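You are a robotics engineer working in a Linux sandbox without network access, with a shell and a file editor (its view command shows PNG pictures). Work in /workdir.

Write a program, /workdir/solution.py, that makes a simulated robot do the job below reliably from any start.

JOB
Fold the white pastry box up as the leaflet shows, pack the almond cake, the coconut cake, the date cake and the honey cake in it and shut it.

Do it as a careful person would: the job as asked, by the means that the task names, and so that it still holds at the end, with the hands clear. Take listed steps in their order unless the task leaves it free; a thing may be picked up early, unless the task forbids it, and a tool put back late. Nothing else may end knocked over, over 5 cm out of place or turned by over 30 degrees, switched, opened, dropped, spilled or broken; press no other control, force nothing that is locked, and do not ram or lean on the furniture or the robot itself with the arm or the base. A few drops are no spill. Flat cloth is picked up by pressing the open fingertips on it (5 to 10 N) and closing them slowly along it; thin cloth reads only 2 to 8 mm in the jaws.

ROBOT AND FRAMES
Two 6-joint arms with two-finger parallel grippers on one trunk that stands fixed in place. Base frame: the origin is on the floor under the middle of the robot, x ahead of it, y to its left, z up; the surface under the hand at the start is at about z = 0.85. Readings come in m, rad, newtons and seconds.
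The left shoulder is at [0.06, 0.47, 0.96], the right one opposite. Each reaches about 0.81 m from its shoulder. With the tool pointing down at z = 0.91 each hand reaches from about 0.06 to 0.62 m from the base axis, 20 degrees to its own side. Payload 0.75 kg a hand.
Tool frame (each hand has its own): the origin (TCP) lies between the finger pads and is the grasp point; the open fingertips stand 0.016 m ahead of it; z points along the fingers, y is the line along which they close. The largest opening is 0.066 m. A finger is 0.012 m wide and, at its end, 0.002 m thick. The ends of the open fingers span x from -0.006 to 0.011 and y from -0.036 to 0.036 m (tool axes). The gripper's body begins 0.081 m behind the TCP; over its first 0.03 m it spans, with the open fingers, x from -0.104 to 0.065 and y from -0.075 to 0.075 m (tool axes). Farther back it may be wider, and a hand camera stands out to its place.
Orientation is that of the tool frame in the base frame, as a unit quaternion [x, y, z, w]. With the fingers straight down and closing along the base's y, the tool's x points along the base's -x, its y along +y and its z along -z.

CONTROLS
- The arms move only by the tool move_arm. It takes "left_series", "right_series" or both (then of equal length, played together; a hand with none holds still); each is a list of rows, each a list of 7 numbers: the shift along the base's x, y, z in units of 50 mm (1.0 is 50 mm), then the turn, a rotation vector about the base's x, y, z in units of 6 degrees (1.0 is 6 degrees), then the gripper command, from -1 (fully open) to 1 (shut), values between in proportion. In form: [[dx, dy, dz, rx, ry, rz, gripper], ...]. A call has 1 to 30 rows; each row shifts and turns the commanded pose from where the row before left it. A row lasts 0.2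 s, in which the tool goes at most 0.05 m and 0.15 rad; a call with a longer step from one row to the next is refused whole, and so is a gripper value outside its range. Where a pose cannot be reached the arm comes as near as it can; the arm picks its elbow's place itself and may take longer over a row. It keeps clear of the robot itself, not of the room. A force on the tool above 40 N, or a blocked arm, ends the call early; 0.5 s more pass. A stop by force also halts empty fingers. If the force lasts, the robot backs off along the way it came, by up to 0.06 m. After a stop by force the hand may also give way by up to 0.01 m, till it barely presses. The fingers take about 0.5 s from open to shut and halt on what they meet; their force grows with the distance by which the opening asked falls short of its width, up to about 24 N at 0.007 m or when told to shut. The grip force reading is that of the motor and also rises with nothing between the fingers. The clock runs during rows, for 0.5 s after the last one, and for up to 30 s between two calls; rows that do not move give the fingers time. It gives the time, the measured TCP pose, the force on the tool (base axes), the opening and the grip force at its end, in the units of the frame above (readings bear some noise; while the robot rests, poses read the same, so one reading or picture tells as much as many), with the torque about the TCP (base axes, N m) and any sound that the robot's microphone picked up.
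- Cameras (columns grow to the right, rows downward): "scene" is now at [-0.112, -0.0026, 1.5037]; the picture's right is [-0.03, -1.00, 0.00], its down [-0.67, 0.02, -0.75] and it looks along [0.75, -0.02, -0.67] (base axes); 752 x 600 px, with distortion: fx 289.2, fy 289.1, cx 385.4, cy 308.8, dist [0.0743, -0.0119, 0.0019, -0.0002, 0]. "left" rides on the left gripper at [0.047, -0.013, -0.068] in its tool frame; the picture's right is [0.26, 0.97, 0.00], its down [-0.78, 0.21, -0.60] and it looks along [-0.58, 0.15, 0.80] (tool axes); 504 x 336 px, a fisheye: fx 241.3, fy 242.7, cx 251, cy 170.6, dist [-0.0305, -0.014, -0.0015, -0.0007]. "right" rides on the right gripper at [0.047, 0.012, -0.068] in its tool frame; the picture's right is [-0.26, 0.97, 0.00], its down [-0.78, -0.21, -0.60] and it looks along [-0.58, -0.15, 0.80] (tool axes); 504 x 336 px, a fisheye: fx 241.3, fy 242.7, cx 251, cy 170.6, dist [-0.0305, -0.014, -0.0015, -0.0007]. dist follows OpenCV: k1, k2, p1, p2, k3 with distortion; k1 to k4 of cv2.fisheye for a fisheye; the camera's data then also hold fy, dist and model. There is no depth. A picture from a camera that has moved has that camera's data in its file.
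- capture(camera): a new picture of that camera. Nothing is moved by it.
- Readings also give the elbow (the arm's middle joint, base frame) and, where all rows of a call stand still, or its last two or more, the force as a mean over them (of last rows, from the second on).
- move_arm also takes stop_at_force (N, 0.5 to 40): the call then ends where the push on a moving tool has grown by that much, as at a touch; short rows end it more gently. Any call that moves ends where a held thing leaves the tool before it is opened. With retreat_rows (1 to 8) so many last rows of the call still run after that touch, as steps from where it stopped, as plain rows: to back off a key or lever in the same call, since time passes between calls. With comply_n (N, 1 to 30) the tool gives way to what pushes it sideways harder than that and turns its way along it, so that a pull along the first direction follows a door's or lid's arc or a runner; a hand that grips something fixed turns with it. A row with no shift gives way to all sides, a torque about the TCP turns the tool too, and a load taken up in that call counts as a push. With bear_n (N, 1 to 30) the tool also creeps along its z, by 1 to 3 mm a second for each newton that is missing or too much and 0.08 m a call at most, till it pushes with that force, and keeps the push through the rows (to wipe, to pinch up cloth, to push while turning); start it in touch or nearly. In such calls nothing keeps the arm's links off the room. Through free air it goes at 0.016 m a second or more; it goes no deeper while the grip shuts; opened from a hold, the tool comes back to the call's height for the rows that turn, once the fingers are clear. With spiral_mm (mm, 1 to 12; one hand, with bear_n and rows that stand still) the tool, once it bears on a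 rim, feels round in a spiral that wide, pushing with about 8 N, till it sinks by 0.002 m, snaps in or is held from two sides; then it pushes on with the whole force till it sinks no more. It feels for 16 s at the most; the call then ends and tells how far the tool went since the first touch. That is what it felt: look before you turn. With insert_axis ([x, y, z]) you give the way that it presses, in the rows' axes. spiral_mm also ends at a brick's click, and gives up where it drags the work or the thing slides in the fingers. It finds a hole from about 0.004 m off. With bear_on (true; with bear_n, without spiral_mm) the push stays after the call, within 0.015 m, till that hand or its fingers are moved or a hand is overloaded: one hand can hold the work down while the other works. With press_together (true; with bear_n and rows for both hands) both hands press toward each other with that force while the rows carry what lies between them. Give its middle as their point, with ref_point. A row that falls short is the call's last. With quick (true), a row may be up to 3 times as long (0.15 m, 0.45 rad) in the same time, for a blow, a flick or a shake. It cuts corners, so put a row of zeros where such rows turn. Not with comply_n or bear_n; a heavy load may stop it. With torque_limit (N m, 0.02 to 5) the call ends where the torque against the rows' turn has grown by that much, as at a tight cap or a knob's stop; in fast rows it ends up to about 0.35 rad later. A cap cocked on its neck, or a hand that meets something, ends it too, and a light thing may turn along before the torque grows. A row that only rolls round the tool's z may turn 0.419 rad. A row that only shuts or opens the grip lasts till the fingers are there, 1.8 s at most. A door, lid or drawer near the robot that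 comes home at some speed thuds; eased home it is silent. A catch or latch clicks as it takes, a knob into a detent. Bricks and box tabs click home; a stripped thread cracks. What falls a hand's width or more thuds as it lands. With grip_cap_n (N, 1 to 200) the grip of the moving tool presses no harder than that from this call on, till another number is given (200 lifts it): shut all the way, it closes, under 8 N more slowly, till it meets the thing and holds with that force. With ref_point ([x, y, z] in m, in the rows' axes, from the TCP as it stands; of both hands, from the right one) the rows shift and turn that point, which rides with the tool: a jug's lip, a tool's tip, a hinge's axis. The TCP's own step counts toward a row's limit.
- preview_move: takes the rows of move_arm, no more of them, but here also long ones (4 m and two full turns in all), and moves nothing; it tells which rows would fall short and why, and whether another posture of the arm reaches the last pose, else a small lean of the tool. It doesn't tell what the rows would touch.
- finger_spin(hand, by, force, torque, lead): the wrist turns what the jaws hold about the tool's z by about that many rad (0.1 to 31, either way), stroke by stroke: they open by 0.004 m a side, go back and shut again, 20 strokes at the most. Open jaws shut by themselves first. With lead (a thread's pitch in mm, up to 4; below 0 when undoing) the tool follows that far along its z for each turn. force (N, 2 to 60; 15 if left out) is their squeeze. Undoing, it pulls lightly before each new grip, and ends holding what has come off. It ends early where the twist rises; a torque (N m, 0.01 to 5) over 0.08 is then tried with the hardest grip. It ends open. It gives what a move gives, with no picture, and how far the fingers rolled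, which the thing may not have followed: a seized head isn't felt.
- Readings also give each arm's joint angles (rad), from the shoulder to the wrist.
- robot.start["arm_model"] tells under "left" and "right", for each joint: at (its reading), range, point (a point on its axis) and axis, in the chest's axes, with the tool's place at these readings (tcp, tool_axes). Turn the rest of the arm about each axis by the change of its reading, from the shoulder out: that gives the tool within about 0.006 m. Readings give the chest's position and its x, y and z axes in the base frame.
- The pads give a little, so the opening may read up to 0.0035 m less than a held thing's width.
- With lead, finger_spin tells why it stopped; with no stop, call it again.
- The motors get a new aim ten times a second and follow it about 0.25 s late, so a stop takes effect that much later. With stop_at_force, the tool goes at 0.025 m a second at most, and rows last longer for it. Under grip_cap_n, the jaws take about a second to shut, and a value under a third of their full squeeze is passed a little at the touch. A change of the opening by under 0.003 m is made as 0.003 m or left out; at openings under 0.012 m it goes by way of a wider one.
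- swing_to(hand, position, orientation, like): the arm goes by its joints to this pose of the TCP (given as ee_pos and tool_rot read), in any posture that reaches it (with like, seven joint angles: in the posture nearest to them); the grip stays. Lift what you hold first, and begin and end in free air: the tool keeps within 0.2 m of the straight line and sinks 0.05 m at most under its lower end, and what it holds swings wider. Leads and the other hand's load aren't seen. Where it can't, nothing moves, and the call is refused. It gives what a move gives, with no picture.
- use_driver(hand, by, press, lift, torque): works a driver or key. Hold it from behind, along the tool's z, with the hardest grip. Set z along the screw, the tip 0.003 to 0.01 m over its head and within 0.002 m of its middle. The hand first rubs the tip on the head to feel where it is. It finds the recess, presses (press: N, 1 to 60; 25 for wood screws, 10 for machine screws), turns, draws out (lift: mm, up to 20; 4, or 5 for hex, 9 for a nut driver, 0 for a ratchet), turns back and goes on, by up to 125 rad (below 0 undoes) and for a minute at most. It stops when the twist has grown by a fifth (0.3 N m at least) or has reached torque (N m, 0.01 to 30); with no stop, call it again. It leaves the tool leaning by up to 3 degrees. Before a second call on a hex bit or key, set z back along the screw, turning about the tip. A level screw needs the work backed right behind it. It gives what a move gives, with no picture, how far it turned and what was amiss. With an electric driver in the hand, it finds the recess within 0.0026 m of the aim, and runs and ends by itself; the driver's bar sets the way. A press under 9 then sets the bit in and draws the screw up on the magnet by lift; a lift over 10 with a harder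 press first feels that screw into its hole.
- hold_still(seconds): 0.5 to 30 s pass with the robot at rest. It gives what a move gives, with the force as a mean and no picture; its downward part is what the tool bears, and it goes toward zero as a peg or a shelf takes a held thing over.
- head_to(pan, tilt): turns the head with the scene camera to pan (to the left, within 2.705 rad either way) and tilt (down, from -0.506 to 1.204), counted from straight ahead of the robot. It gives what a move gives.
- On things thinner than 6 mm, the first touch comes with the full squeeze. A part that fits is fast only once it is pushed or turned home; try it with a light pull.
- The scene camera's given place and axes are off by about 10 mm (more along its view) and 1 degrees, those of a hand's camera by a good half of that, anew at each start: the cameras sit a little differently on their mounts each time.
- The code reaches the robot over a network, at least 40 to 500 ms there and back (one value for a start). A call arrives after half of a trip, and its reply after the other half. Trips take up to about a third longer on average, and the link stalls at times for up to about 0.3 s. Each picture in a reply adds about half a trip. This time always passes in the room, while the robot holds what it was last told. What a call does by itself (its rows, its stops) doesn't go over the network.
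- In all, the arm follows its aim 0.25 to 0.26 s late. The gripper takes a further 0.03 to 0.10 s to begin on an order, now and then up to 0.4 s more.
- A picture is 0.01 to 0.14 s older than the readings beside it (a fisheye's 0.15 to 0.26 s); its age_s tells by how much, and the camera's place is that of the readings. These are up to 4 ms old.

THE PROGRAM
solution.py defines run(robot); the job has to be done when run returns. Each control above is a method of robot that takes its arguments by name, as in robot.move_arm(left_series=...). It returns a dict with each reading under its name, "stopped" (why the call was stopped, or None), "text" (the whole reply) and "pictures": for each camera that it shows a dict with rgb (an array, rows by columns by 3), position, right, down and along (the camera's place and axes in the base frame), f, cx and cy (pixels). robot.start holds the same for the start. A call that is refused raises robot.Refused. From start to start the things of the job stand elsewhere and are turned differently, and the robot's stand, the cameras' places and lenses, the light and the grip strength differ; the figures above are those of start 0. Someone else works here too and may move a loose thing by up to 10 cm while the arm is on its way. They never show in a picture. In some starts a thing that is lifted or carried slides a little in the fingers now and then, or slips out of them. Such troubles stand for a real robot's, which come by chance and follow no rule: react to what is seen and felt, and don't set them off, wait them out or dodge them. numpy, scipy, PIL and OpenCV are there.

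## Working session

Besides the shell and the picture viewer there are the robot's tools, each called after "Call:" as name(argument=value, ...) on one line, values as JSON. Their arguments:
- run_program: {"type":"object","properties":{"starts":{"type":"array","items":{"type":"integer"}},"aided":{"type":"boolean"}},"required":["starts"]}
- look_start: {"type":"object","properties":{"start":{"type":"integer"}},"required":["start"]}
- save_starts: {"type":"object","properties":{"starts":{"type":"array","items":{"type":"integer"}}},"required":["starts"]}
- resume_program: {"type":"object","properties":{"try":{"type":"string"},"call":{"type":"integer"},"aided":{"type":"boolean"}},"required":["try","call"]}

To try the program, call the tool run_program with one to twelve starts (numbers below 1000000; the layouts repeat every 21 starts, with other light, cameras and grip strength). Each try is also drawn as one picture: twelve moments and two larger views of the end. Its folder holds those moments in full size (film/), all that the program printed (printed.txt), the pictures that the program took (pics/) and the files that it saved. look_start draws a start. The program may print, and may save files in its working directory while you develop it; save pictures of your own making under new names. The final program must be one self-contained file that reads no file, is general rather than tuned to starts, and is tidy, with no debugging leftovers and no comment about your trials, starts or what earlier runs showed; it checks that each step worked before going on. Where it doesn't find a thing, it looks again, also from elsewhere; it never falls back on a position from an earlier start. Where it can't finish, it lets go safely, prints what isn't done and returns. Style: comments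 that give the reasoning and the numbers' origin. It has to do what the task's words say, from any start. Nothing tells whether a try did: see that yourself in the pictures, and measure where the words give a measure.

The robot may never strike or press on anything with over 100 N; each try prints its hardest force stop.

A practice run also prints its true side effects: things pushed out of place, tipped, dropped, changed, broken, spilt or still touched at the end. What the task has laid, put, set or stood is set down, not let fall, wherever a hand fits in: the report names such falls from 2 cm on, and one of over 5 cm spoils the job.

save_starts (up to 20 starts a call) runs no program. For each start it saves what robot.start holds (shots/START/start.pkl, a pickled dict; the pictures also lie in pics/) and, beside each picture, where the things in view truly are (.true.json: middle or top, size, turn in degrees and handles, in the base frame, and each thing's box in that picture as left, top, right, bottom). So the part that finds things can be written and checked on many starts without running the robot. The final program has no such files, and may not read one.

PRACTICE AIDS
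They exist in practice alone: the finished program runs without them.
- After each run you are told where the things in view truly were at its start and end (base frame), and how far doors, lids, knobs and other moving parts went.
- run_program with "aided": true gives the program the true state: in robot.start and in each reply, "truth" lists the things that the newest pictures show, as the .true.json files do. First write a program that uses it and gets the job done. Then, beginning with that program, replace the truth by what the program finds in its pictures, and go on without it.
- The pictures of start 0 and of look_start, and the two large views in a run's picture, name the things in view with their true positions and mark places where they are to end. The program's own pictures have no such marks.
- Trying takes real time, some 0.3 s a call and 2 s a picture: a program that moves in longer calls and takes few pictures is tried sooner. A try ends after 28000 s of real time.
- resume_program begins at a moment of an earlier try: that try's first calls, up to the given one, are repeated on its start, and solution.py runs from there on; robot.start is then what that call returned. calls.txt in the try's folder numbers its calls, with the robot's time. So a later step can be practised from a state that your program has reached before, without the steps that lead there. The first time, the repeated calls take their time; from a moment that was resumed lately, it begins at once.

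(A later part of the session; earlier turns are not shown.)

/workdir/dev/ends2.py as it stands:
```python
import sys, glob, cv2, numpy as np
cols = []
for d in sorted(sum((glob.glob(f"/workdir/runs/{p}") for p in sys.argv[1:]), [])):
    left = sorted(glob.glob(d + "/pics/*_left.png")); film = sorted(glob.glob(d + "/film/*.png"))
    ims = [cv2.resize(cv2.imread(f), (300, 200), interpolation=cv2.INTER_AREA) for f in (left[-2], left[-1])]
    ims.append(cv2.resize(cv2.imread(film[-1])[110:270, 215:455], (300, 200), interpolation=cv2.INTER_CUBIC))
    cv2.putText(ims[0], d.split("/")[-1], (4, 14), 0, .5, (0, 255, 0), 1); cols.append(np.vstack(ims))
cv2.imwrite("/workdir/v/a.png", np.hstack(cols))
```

View /workdir/v/a.png

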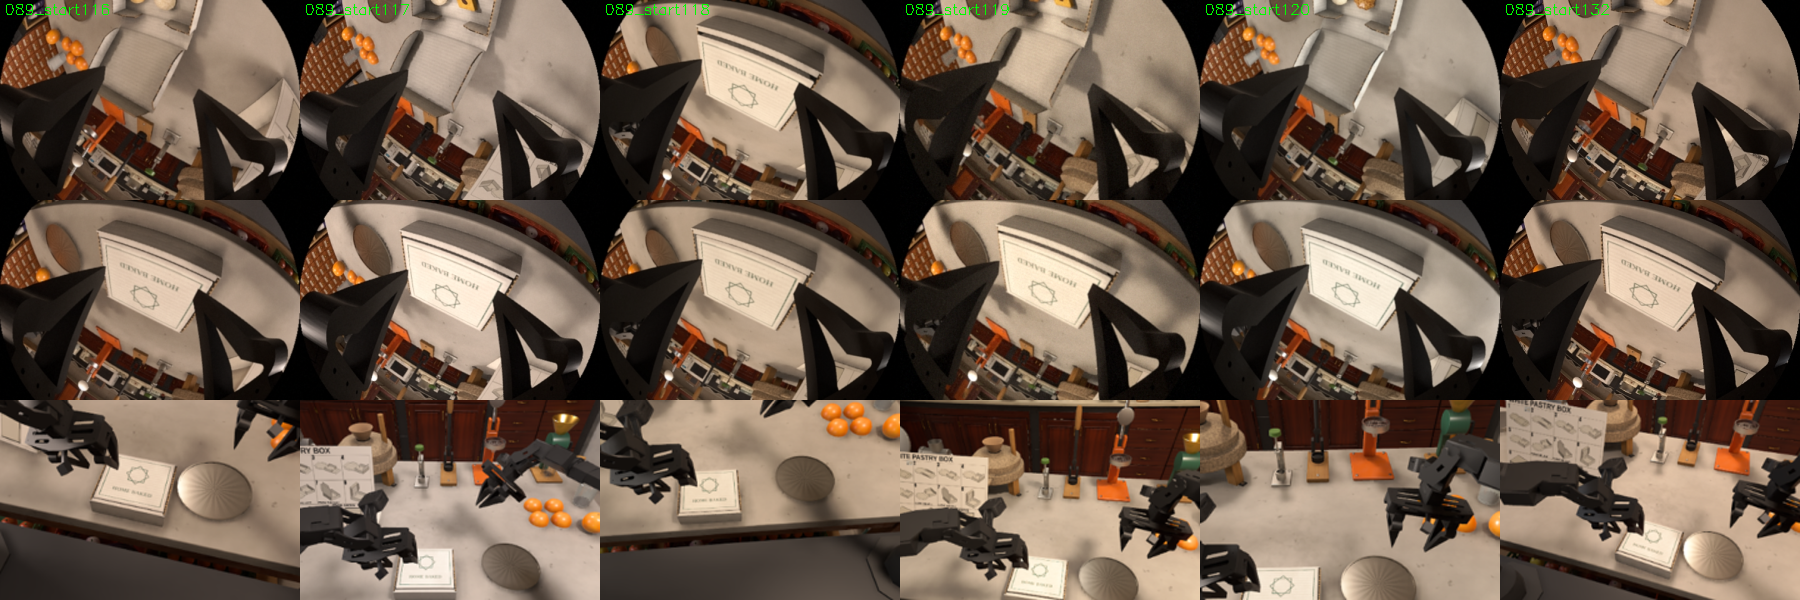

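Call:
run_program(starts=[121,123,124,125,127,129])

```text
start 121: the program ran to its end; ended at 593 s after 270 calls; force stops 0; side effects: none; picture: runs/090_start121/film.png
truly, at the start (base frame, m): white pastry box middle [0.442, 0.144, 0.851], turned -61.0 degrees; almond cake middle [0.453, -0.058, 0.864], turned -156.0 degrees; white pastry box inside top [0.443, 0.145, 0.853], turned -61.0 degrees; coconut cake middle [0.423, -0.137, 0.864], turned 114.0 degrees; date cake middle [0.532, -0.088, 0.863], turned 114.0 degrees; honey cake middle [0.502, -0.166, 0.863], turned -156.0 degrees; white pastry box inner wall middle [0.31, 0.07, 0.851], turned to 0.0 degrees (shut 90.0, open 0.0); white pastry box wall top middle [0.333, 0.083, 0.851], turned to 0.0 degrees (shut 90.0, open 0.0); white pastry box front wall middle [0.355, 0.095, 0.851], turned to -0.0 degrees (shut 90.0, open 0.0); white pastry box left front ear middle [0.3, 0.189, 0.851], turned to -0.0 degrees (shut 90.0, open 0.0); white pastry box right front ear middle [0.406, -0.001, 0.851], turned to -0.0 degrees (shut 90.0, open 0.0); white pastry box left side middle [0.389, 0.239, 0.851], turned to 0.0 degrees (shut 90.0, open 0.0); white pastry box right side middle [0.495, 0.049, 0.851], turned to 0.0 degrees (shut 90.0, open 0.0); white pastry box back wall middle [0.529, 0.192, 0.851], turned to 0.0 degrees (shut 90.0, open 0.0); white pastry box left back ear middle [0.475, 0.287, 0.851], turned to 0.0 degrees (shut 90.0, open 0.0); orange middle [0.551, -0.501, 0.886]
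truly, at the end (base frame, m): white pastry box middle [0.315, 0.099, 0.851], turned -92.0 degrees; white pastry box inside top [0.317, 0.099, 0.853], turned -92.0 degrees; white pastry box wall top middle [0.241, 0.102, 0.897], turned to 86.6 degrees (shut 90.0, open 0.0); white pastry box lid flap middle [0.25, 0.102, 0.878], turned to 86.8 degrees (shut 90.0, open 0.0); white pastry box front wall middle [0.238, 0.102, 0.874], turned to 89.4 degrees (shut 90.0, open 0.0); white pastry box inner wall middle [0.245, 0.102, 0.875], turned to 92.5 degrees (shut 90.0, open 0.0); white pastry box lid middle [0.322, 0.099, 0.896], turned to 92.7 degrees (shut 90.0, open 0.0); white pastry box left lid wing middle [0.322, 0.181, 0.879], turned to 91.2 degrees (shut 90.0, open 0.0); white pastry box left side middle [0.318, 0.186, 0.874], turned to 89.4 degrees (shut 90.0, open 0.0); cake salver middle [0.478, -0.114, 0.853], turned 154.0 degrees; white pastry box right lid wing middle [0.316, 0.02, 0.88], turned to 98.4 degrees (shut 90.0, open 0.0); white pastry box right side middle [0.312, 0.013, 0.874], turned to 90.4 degrees (shut 90.0, open 0.0); white pastry box back wall middle [0.393, 0.097, 0.874], turned to 87.3 degrees (shut 90.0, open 0.0); orange half middle [0.595, -0.325, 0.868], turned 83.0 degrees; orange half middle [0.593, -0.409, 0.868], turned 85.0 degrees; orange half middle [0.68, -0.325, 0.868], turned 88.0 degrees
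truly, parts that move: white pastry box inner wall turns from 90 (shut) to 0 (open) degrees: 0 at the start, 0 to 131.2 on the way, 92.5 at the end; white pastry box wall top turns from 90 (shut) to 0 (open) degrees: 0 at the start, 0 to 87.9 on the way, 86.6 at the end; white pastry box front wall turns from 90 (shut) to 0 (open) degrees: -0 at the start, -0 to 90.6 on the way, 89.4 at the end; white pastry box left front ear turns from 90 (shut) to 0 (open) degrees: -0 at the start, -78.9 to 172 on the way, 89.6 at the end; white pastry box right front ear turns from 90 (shut) to 0 (open) degrees: -0 at the start, -78.7 to 172 on the way, 89.6 at the end; white pastry box left side turns from 90 (shut) to 0 (open) degrees: 0 at the start, 0 to 161.4 on the way, 89.4 at the end; white pastry box right side turns from 90 (shut) to 0 (open) degrees: 0 at the start, 0 to 160.9 on the way, 90.4 at the end; white pastry box back wall turns from 90 (shut) to 0 (open) degrees: 0 at the start, -2.9 to 90.6 on the way, 87.3 at the end
The box is folded, packed and shut.

start 123: the program ran to its end; ended at 493 s after 263 calls; force stops 0; side effects: none; picture: runs/090_start123/film.png
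truly, at the start (base frame, m): white pastry box middle [0.369, 0.182, 0.851], turned -122.0 degrees; almond cake middle [0.434, -0.145, 0.864], turned 76.0 degrees; white pastry box inside top [0.371, 0.181, 0.853], turned -122.0 degrees; coconut cake middle [0.391, -0.072, 0.864], turned -14.0 degrees; date cake middle [0.362, -0.187, 0.863], turned -14.0 degrees; honey cake middle [0.319, -0.115, 0.863], turned 76.0 degrees; white pastry box right side middle [0.311, 0.09, 0.851], turned to 0.0 degrees (shut 90.0, open 0.0); white pastry box right front ear middle [0.225, 0.145, 0.851], turned to -0.0 degrees (shut 90.0, open 0.0); white pastry box front wall middle [0.285, 0.236, 0.851], turned to -0.0 degrees (shut 90.0, open 0.0); white pastry box right back ear middle [0.394, 0.037, 0.851], turned to 0.0 degrees (shut 90.0, open 0.0); cake salver middle [0.376, -0.13, 0.853], turned 31.0 degrees; white pastry box back wall middle [0.453, 0.129, 0.851], turned to -0.0 degrees (shut 90.0, open 0.0); white pastry box wall top middle [0.264, 0.25, 0.851], turned to -0.0 degrees (shut 90.0, open 0.0); white pastry box inner wall middle [0.242, 0.263, 0.851], turned to -0.0 degrees (shut 90.0, open 0.0); white pastry box left side middle [0.428, 0.274, 0.851], turned to 0.0 degrees (shut 90.0, open 0.0); white pastry box left front ear middle [0.342, 0.329, 0.851], turned to -0.0 degrees (shut 90.0, open 0.0)
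truly, at the end (base frame, m): white pastry box middle [0.328, 0.111, 0.851], turned -92.0 degrees; white pastry box inside top [0.33, 0.111, 0.853], turned -92.0 degrees; white pastry box wall top middle [0.254, 0.113, 0.897], turned to 87.1 degrees (shut 90.0, open 0.0); white pastry box front wall middle [0.251, 0.113, 0.874], turned to 89.4 degrees (shut 90.0, open 0.0); white pastry box inner wall middle [0.258, 0.113, 0.875], turned to 92.0 degrees (shut 90.0, open 0.0); white pastry box lid flap middle [0.263, 0.113, 0.873], turned to 85.0 degrees (shut 90.0, open 0.0); white pastry box lid middle [0.335, 0.11, 0.894], turned to 94.6 degrees (shut 90.0, open 0.0); white pastry box left lid wing middle [0.335, 0.192, 0.877], turned to 90.2 degrees (shut 90.0, open 0.0); white pastry box left side middle [0.331, 0.197, 0.874], turned to 89.7 degrees (shut 90.0, open 0.0); cake salver middle [0.362, -0.134, 0.853], turned 31.0 degrees; white pastry box right lid wing middle [0.33, 0.031, 0.877], turned to 97.6 degrees (shut 90.0, open 0.0); white pastry box right side middle [0.325, 0.024, 0.874], turned to 90.4 degrees (shut 90.0, open 0.0); white pastry box back wall middle [0.405, 0.108, 0.874], turned to 87.4 degrees (shut 90.0, open 0.0); orange half middle [0.595, -0.325, 0.868], turned 83.0 degrees; orange half middle [0.593, -0.409, 0.868], turned 85.0 degrees; orange middle [0.551, -0.501, 0.886]
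truly, parts that move: white pastry box right side turns from 90 (shut) to 0 (open) degrees: 0 at the start, 0 to 160.6 on the way, 90.4 at the end; white pastry box right front ear turns from 90 (shut) to 0 (open) degrees: -0 at the start, -77.6 to 172 on the way, 89.6 at the end; white pastry box front wall turns from 90 (shut) to 0 (open) degrees: -0 at the start, -0 to 90.6 on the way, 89.4 at the end; white pastry box right back ear turns from 90 (shut) to 0 (open) degrees: 0 at the start, -77.6 to 172 on the way, 89.4 at the end; white pastry box back wall turns from 90 (shut) to 0 (open) degrees: -0 at the start, -2.3 to 90.5 on the way, 87.4 at the end; white pastry box wall top turns from 90 (shut) to 0 (open) degrees: -0 at the start, -0 to 89.1 on the way, 87.1 at the end; white pastry box inner wall turns from 90 (shut) to 0 (open) degrees: -0 at the start, -0 to 133.6 on the way, 92 at the end; white pastry box left side turns from 90 (shut) to 0 (open) degrees: 0 at the start, 0 to 161.5 on the way, 89.7 at the end
The box is folded, packed and shut.

start 124: the program ran to its end; ended at 617 s after 267 calls; force stops 0; side effects: none; picture: runs/090_start124/film.png
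truly, at the start (base frame, m): white pastry box middle [0.474, 0.286, 0.851], turned -83.0 degrees; almond cake middle [0.418, -0.138, 0.864], turned -31.0 degrees; white pastry box inside top [0.476, 0.286, 0.853], turned -83.0 degrees; coconut cake middle [0.5, -0.118, 0.864], turned -121.0 degrees; date cake middle [0.397, -0.057, 0.863], turned -121.0 degrees; honey cake middle [0.479, -0.036, 0.863], turned -31.0 degrees; white pastry box front wall middle [0.376, 0.273, 0.851], turned to -0.0 degrees (shut 90.0, open 0.0); white pastry box wall top middle [0.35, 0.27, 0.851], turned to 0.0 degrees (shut 90.0, open 0.0); white pastry box inner wall middle [0.325, 0.266, 0.851], turned to 0.0 degrees (shut 90.0, open 0.0); white pastry box left front ear middle [0.359, 0.381, 0.851], turned to -0.0 degrees (shut 90.0, open 0.0); white pastry box left side middle [0.46, 0.394, 0.851], turned to 0.0 degrees (shut 90.0, open 0.0); white pastry box right front ear middle [0.387, 0.165, 0.851], turned to -0.0 degrees (shut 90.0, open 0.0); white pastry box right side middle [0.488, 0.178, 0.851], turned to 0.0 degrees (shut 90.0, open 0.0); white pastry box back wall middle [0.573, 0.299, 0.851], turned to -0.0 degrees (shut 90.0, open 0.0); white pastry box left back ear middle [0.558, 0.407, 0.851], turned to 0.0 degrees (shut 90.0, open 0.0); cake salver middle [0.448, -0.087, 0.853], turned -76.0 degrees
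truly, at the end (base frame, m): white pastry box middle [0.351, 0.11, 0.851], turned -94.0 degrees; white pastry box inside top [0.353, 0.11, 0.853], turned -94.0 degrees; white pastry box wall top middle [0.278, 0.115, 0.897], turned to 89.1 degrees (shut 90.0, open 0.0); white pastry box lid flap middle [0.286, 0.114, 0.878], turned to 86.9 degrees (shut 90.0, open 0.0); white pastry box front wall middle [0.274, 0.115, 0.874], turned to 89.3 degrees (shut 90.0, open 0.0); white pastry box inner wall middle [0.281, 0.115, 0.874], turned to 90.0 degrees (shut 90.0, open 0.0); white pastry box lid middle [0.358, 0.109, 0.897], turned to 92.7 degrees (shut 90.0, open 0.0); white pastry box left side middle [0.357, 0.196, 0.874], turned to 89.5 degrees (shut 90.0, open 0.0); cake salver middle [0.465, -0.081, 0.853], turned -76.0 degrees; white pastry box right lid wing middle [0.349, 0.03, 0.88], turned to 98.3 degrees (shut 90.0, open 0.0); white pastry box right side middle [0.345, 0.024, 0.874], turned to 90.8 degrees (shut 90.0, open 0.0); white pastry box back wall middle [0.428, 0.104, 0.874], turned to 87.3 degrees (shut 90.0, open 0.0); orange half middle [0.645, -0.225, 0.868], turned 84.0 degrees; orange half middle [0.643, -0.309, 0.868], turned 85.0 degrees; orange middle [0.601, -0.4, 0.886]; orange half middle [0.73, -0.224, 0.868], turned 88.0 degrees
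truly, parts that move: white pastry box front wall turns from 90 (shut) to 0 (open) degrees: -0 at the start, -0 to 90.6 on the way, 89.3 at the end; white pastry box wall top turns from 90 (shut) to 0 (open) degrees: 0 at the start, 0 to 90.6 on the way, 89.1 at the end; white pastry box inner wall turns from 90 (shut) to 0 (open) degrees: 0 at the start, 0 to 131 on the way, 90 at the end; white pastry box left front ear turns from 90 (shut) to 0 (open) degrees: -0 at the start, -78.8 to 172 on the way, 89.6 at the end; white pastry box left side turns from 90 (shut) to 0 (open) degrees: 0 at the start, 0 to 161.4 on the way, 89.5 at the end; white pastry box right front ear turns from 90 (shut) to 0 (open) degrees: -0 at the start, -77.6 to 172 on the way, 89.6 at the end; white pastry box right side turns from 90 (shut) to 0 (open) degrees: 0 at the start, 0 to 160.6 on the way, 90.8 at the end; white pastry box back wall turns from 90 (shut) to 0 (open) degrees: -0 at the start, -2.4 to 90.6 on the way, 87.3 at the end
The box is folded, packed and shut.

start 125: the program ran to its end; ended at 528 s after 262 calls; force stops 0; side effects: none; picture: runs/090_start125/film.png
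truly, at the start (base frame, m): white pastry box middle [0.36, 0.277, 0.851], turned -88.0 degrees; almond cake middle [0.458, 0.008, 0.864], turned -135.0 degrees; white pastry box inside top [0.362, 0.277, 0.853], turned -88.0 degrees; coconut cake middle [0.458, -0.076, 0.864], turned 135.0 degrees; date cake middle [0.542, 0.008, 0.863], turned 135.0 degrees; honey cake middle [0.542, -0.076, 0.863], turned -135.0 degrees; white pastry box back wall middle [0.459, 0.28, 0.851], turned to -0.0 degrees (shut 90.0, open 0.0); white pastry box right side middle [0.363, 0.168, 0.851], turned to 0.0 degrees (shut 90.0, open 0.0); white pastry box front wall middle [0.261, 0.275, 0.851], turned to -0.0 degrees (shut 90.0, open 0.0); white pastry box left side middle [0.357, 0.387, 0.851], turned to 0.0 degrees (shut 90.0, open 0.0); white pastry box wall top middle [0.235, 0.274, 0.851], turned to -0.0 degrees (shut 90.0, open 0.0); white pastry box right back ear middle [0.462, 0.171, 0.851], turned to 0.0 degrees (shut 90.0, open 0.0); white pastry box right front ear middle [0.261, 0.165, 0.851], turned to 0.0 degrees (shut 90.0, open 0.0); white pastry box inner wall middle [0.209, 0.273, 0.851], turned to -0.0 degrees (shut 90.0, open 0.0); white pastry box left back ear middle [0.455, 0.389, 0.851], turned to 0.0 degrees (shut 90.0, open 0.0); white pastry box left front ear middle [0.255, 0.383, 0.851], turned to -0.0 degrees (shut 90.0, open 0.0)
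truly, at the end (base frame, m): white pastry box middle [0.324, 0.108, 0.851], turned -89.0 degrees; white pastry box inside top [0.326, 0.108, 0.853], turned -89.0 degrees; white pastry box wall top middle [0.25, 0.106, 0.897], turned to 86.9 degrees (shut 90.0, open 0.0); white pastry box lid flap middle [0.259, 0.106, 0.88], turned to 87.3 degrees (shut 90.0, open 0.0); white pastry box front wall middle [0.247, 0.106, 0.874], turned to 89.4 degrees (shut 90.0, open 0.0); white pastry box lid middle [0.331, 0.108, 0.897], turned to 92.2 degrees (shut 90.0, open 0.0); white pastry box left lid wing middle [0.326, 0.19, 0.88], turned to 90.3 degrees (shut 90.0, open 0.0); white pastry box left side middle [0.322, 0.194, 0.874], turned to 89.8 degrees (shut 90.0, open 0.0); cake salver middle [0.497, -0.039, 0.853], turned 178.0 degrees; white pastry box right lid wing middle [0.33, 0.028, 0.88], turned to 98.0 degrees (shut 90.0, open 0.0); white pastry box right side middle [0.326, 0.021, 0.874], turned to 90.4 degrees (shut 90.0, open 0.0); white pastry box back wall middle [0.402, 0.11, 0.874], turned to 87.2 degrees (shut 90.0, open 0.0); orange half middle [0.595, -0.225, 0.868], turned 84.0 degrees; orange half middle [0.593, -0.309, 0.868], turned 85.0 degrees; orange half middle [0.68, -0.224, 0.868], turned 88.0 degrees; orange middle [0.551, -0.4, 0.886]
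truly, parts that move: white pastry box back wall turns from 90 (shut) to 0 (open) degrees: -0 at the start, -3 to 90.6 on the way, 87.2 at the end; white pastry box right side turns from 90 (shut) to 0 (open) degrees: 0 at the start, 0 to 160.8 on the way, 90.4 at the end; white pastry box front wall turns from 90 (shut) to 0 (open) degrees: -0 at the start, -0 to 90.6 on the way, 89.4 at the end; white pastry box left side turns from 90 (shut) to 0 (open) degrees: 0 at the start, 0 to 161.2 on the way, 89.8 at the end; white pastry box wall top turns from 90 (shut) to 0 (open) degrees: -0 at the start, -0 to 89 on the way, 86.9 at the end; white pastry box right back ear turns from 90 (shut) to 0 (open) degrees: 0 at the start, -78.2 to 172 on the way, 89.4 at the end; white pastry box right front ear turns from 90 (shut) to 0 (open) degrees: 0 at the start, -78.3 to 172 on the way, 89.6 at the end; white pastry box inner wall turns from 90 (shut) to 0 (open) degrees: -0 at the start, -0 to 132.2 on the way, 92.2 at the end
The box is folded, packed and shut.

start 127: the program ran to its end; ended at 519 s after 247 calls; force stops 0; side effects: none; picture: runs/090_start127/film.png
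truly, at the start (base frame, m): white pastry box middle [0.398, 0.069, 0.851], turned -99.0 degrees; almond cake middle [0.426, -0.297, 0.864], turned 99.0 degrees; white pastry box inside top [0.4, 0.069, 0.853], turned -99.0 degrees; coconut cake middle [0.358, -0.248, 0.864], turned 9.0 degrees; date cake middle [0.377, -0.365, 0.863], turned 9.0 degrees; honey cake middle [0.309, -0.316, 0.863], turned 99.0 degrees; white pastry box right front ear middle [0.28, -0.022, 0.851], turned to -0.0 degrees (shut 90.0, open 0.0); white pastry box front wall middle [0.3, 0.085, 0.851], turned to -0.0 degrees (shut 90.0, open 0.0); white pastry box wall top middle [0.275, 0.089, 0.851], turned to -0.0 degrees (shut 90.0, open 0.0); white pastry box inner wall middle [0.249, 0.094, 0.851], turned to -0.0 degrees (shut 90.0, open 0.0); white pastry box right side middle [0.38, -0.039, 0.851], turned to 0.0 degrees (shut 90.0, open 0.0); white pastry box left front ear middle [0.315, 0.193, 0.851], turned to -0.0 degrees (shut 90.0, open 0.0); cake salver middle [0.367, -0.307, 0.853], turned 54.0 degrees; white pastry box right back ear middle [0.478, -0.054, 0.851], turned to 0.0 degrees (shut 90.0, open 0.0); white pastry box left side middle [0.416, 0.177, 0.851], turned to 0.0 degrees (shut 90.0, open 0.0); white pastry box back wall middle [0.496, 0.053, 0.851], turned to -0.0 degrees (shut 90.0, open 0.0)
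truly, at the end (base frame, m): white pastry box inside top [0.322, 0.034, 0.853], turned -90.0 degrees; white pastry box wall top middle [0.247, 0.034, 0.897], turned to 87.6 degrees (shut 90.0, open 0.0); white pastry box front wall middle [0.244, 0.034, 0.874], turned to 89.3 degrees (shut 90.0, open 0.0); white pastry box inner wall middle [0.251, 0.034, 0.875], turned to 91.5 degrees (shut 90.0, open 0.0); white pastry box lid flap middle [0.255, 0.034, 0.873], turned to 85.0 degrees (shut 90.0, open 0.0); white pastry box lid middle [0.328, 0.034, 0.894], turned to 94.6 degrees (shut 90.0, open 0.0); white pastry box left side middle [0.321, 0.121, 0.874], turned to 89.6 degrees (shut 90.0, open 0.0); white pastry box right lid wing middle [0.325, -0.045, 0.877], turned to 98.0 degrees (shut 90.0, open 0.0); white pastry box right side middle [0.32, -0.052, 0.874], turned to 90.6 degrees (shut 90.0, open 0.0); white pastry box back wall middle [0.398, 0.034, 0.874], turned to 87.4 degrees (shut 90.0, open 0.0); cake salver middle [0.37, -0.307, 0.853], turned 55.0 degrees; orange half middle [0.595, -0.425, 0.868], turned 83.0 degrees; orange half middle [0.68, -0.425, 0.868], turned 88.0 degrees
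truly, parts that move: white pastry box right front ear turns from 90 (shut) to 0 (open) degrees: -0 at the start, -78.9 to 172 on the way, 89.6 at the end; white pastry box front wall turns from 90 (shut) to 0 (open) degrees: -0 at the start, -0 to 90.6 on the way, 89.3 at the end; white pastry box wall top turns from 90 (shut) to 0 (open) degrees: -0 at the start, -0 to 89.8 on the way, 87.6 at the end; white pastry box inner wall turns from 90 (shut) to 0 (open) degrees: -0 at the start, -0 to 131.5 on the way, 91.5 at the end; white pastry box right side turns from 90 (shut) to 0 (open) degrees: 0 at the start, 0 to 161.4 on the way, 90.6 at the end; white pastry box left front ear turns from 90 (shut) to 0 (open) degrees: -0 at the start, -78.9 to 172 on the way, 89.6 at the end; white pastry box right back ear turns from 90 (shut) to 0 (open) degrees: 0 at the start, -78.9 to 172 on the way, 89.4 at the end; white pastry box left side turns from 90 (shut) to 0 (open) degrees: 0 at the start, 0 to 161.3 on the way, 89.6 at the end
The box is folded, packed and shut.

start 129: the program ran to its end; ended at 535 s after 272 calls; force stops 0; side effects: none; picture: runs/090_start129/film.png
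truly, at the start (base frame, m): white pastry box middle [0.436, 0.238, 0.851], turned -91.0 degrees; almond cake middle [0.415, -0.066, 0.864], turned -109.0 degrees; white pastry box inside top [0.438, 0.238, 0.853], turned -91.0 degrees; coconut cake middle [0.453, -0.141, 0.864], turned 161.0 degrees; date cake middle [0.491, -0.028, 0.863], turned 161.0 degrees; honey cake middle [0.528, -0.104, 0.863], turned -109.0 degrees; white pastry box right front ear middle [0.333, 0.13, 0.851], turned to -0.0 degrees (shut 90.0, open 0.0); white pastry box wall top middle [0.311, 0.239, 0.851], turned to -0.0 degrees (shut 90.0, open 0.0); white pastry box inner wall middle [0.286, 0.239, 0.851], turned to -0.0 degrees (shut 90.0, open 0.0); white pastry box front wall middle [0.337, 0.239, 0.851], turned to -0.0 degrees (shut 90.0, open 0.0); white pastry box right side middle [0.435, 0.128, 0.851], turned to 0.0 degrees (shut 90.0, open 0.0); white pastry box left front ear middle [0.336, 0.348, 0.851], turned to -0.0 degrees (shut 90.0, open 0.0); white pastry box left side middle [0.437, 0.347, 0.851], turned to 0.0 degrees (shut 90.0, open 0.0); white pastry box right back ear middle [0.534, 0.128, 0.851], turned to 0.0 degrees (shut 90.0, open 0.0); white pastry box back wall middle [0.536, 0.237, 0.851], turned to -0.0 degrees (shut 90.0, open 0.0); white pastry box left back ear middle [0.536, 0.346, 0.851], turned to 0.0 degrees (shut 90.0, open 0.0)
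truly, at the end (base frame, m): white pastry box inside top [0.349, 0.11, 0.853], turned -90.0 degrees; white pastry box wall top middle [0.274, 0.109, 0.897], turned to 87.3 degrees (shut 90.0, open 0.0); white pastry box lid flap middle [0.283, 0.109, 0.879], turned to 87.0 degrees (shut 90.0, open 0.0); white pastry box front wall middle [0.271, 0.109, 0.874], turned to 89.4 degrees (shut 90.0, open 0.0); white pastry box inner wall middle [0.278, 0.109, 0.875], turned to 91.8 degrees (shut 90.0, open 0.0); white pastry box lid middle [0.355, 0.11, 0.897], turned to 92.5 degrees (shut 90.0, open 0.0); white pastry box left lid wing middle [0.351, 0.192, 0.88], turned to 91.0 degrees (shut 90.0, open 0.0); white pastry box left side middle [0.347, 0.197, 0.874], turned to 89.6 degrees (shut 90.0, open 0.0); cake salver middle [0.479, -0.082, 0.853], turned -151.0 degrees; white pastry box right lid wing middle [0.353, 0.03, 0.88], turned to 98.0 degrees (shut 90.0, open 0.0); white pastry box right side middle [0.348, 0.024, 0.874], turned to 91.6 degrees (shut 90.0, open 0.0); white pastry box back wall middle [0.425, 0.11, 0.874], turned to 87.2 degrees (shut 90.0, open 0.0); orange half middle [0.645, -0.275, 0.868], turned 83.0 degrees; orange half middle [0.643, -0.359, 0.868], turned 85.0 degrees; orange half middle [0.73, -0.275, 0.868], turned 88.0 degrees; orange middle [0.601, -0.451, 0.886]
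truly, parts that move: white pastry box right front ear turns from 90 (shut) to 0 (open) degrees: -0 at the start, -78.8 to 172 on the way, 89.6 at the end; white pastry box wall top turns from 90 (shut) to 0 (open) degrees: -0 at the start, -0 to 89.4 on the way, 87.3 at the end; white pastry box inner wall turns from 90 (shut) to 0 (open) degrees: -0 at the start, -0 to 132.2 on the way, 91.8 at the end; white pastry box front wall turns from 90 (shut) to 0 (open) degrees: -0 at the start, -0 to 90.6 on the way, 89.4 at the end; white pastry box right side turns from 90 (shut) to 0 (open) degrees: 0 at the start, 0 to 160.9 on the way, 91.6 at the end; white pastry box left front ear turns from 90 (shut) to 0 (open) degrees: -0 at the start, -78.9 to 172 on the way, 89.6 at the end; white pastry box left side turns from 90 (shut) to 0 (open) degrees: 0 at the start, 0 to 161.5 on the way, 89.6 at the end; white pastry box right back ear turns from 90 (shut) to 0 (open) degrees: 0 at the start, -78.8 to 172 on the way, 89.5 at the end
The box is folded, packed and shut.
```

```bash
cd /workdir && python3 dev/ends2.py '090_*'
```

```text
(no output)
```

View /workdir/v/a.png

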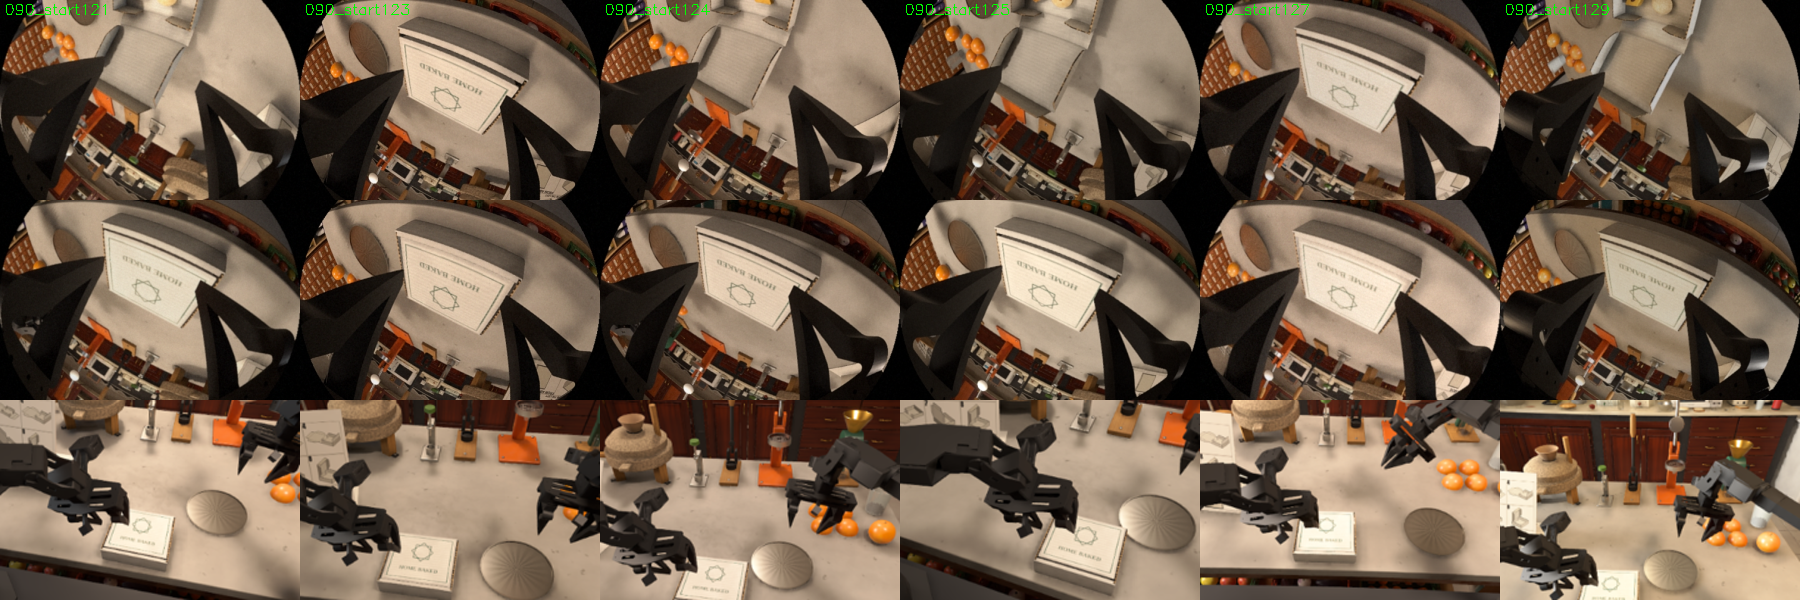

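```bash
cd /workdir && cmp solution.py runs/090_start129/solution.py && cmp solution.py runs/089_start132/solution.py && echo identical; grep -nE "open\(|truth|pickle|imwrite|print\(" solution.py; grep -niE "#.*(trial|earlier run|start [0-9])" solution.py
```

```text
identical
2018:                print("A cake slipped into the box and stays where it fell: the fingers do not get hold of it there.")
2091:            print(f"Stopped: {reason}. Not done: {'; '.join(name for name, _ in steps[k:])}.")
2095:    print("The box is folded, packed and shut.")
```

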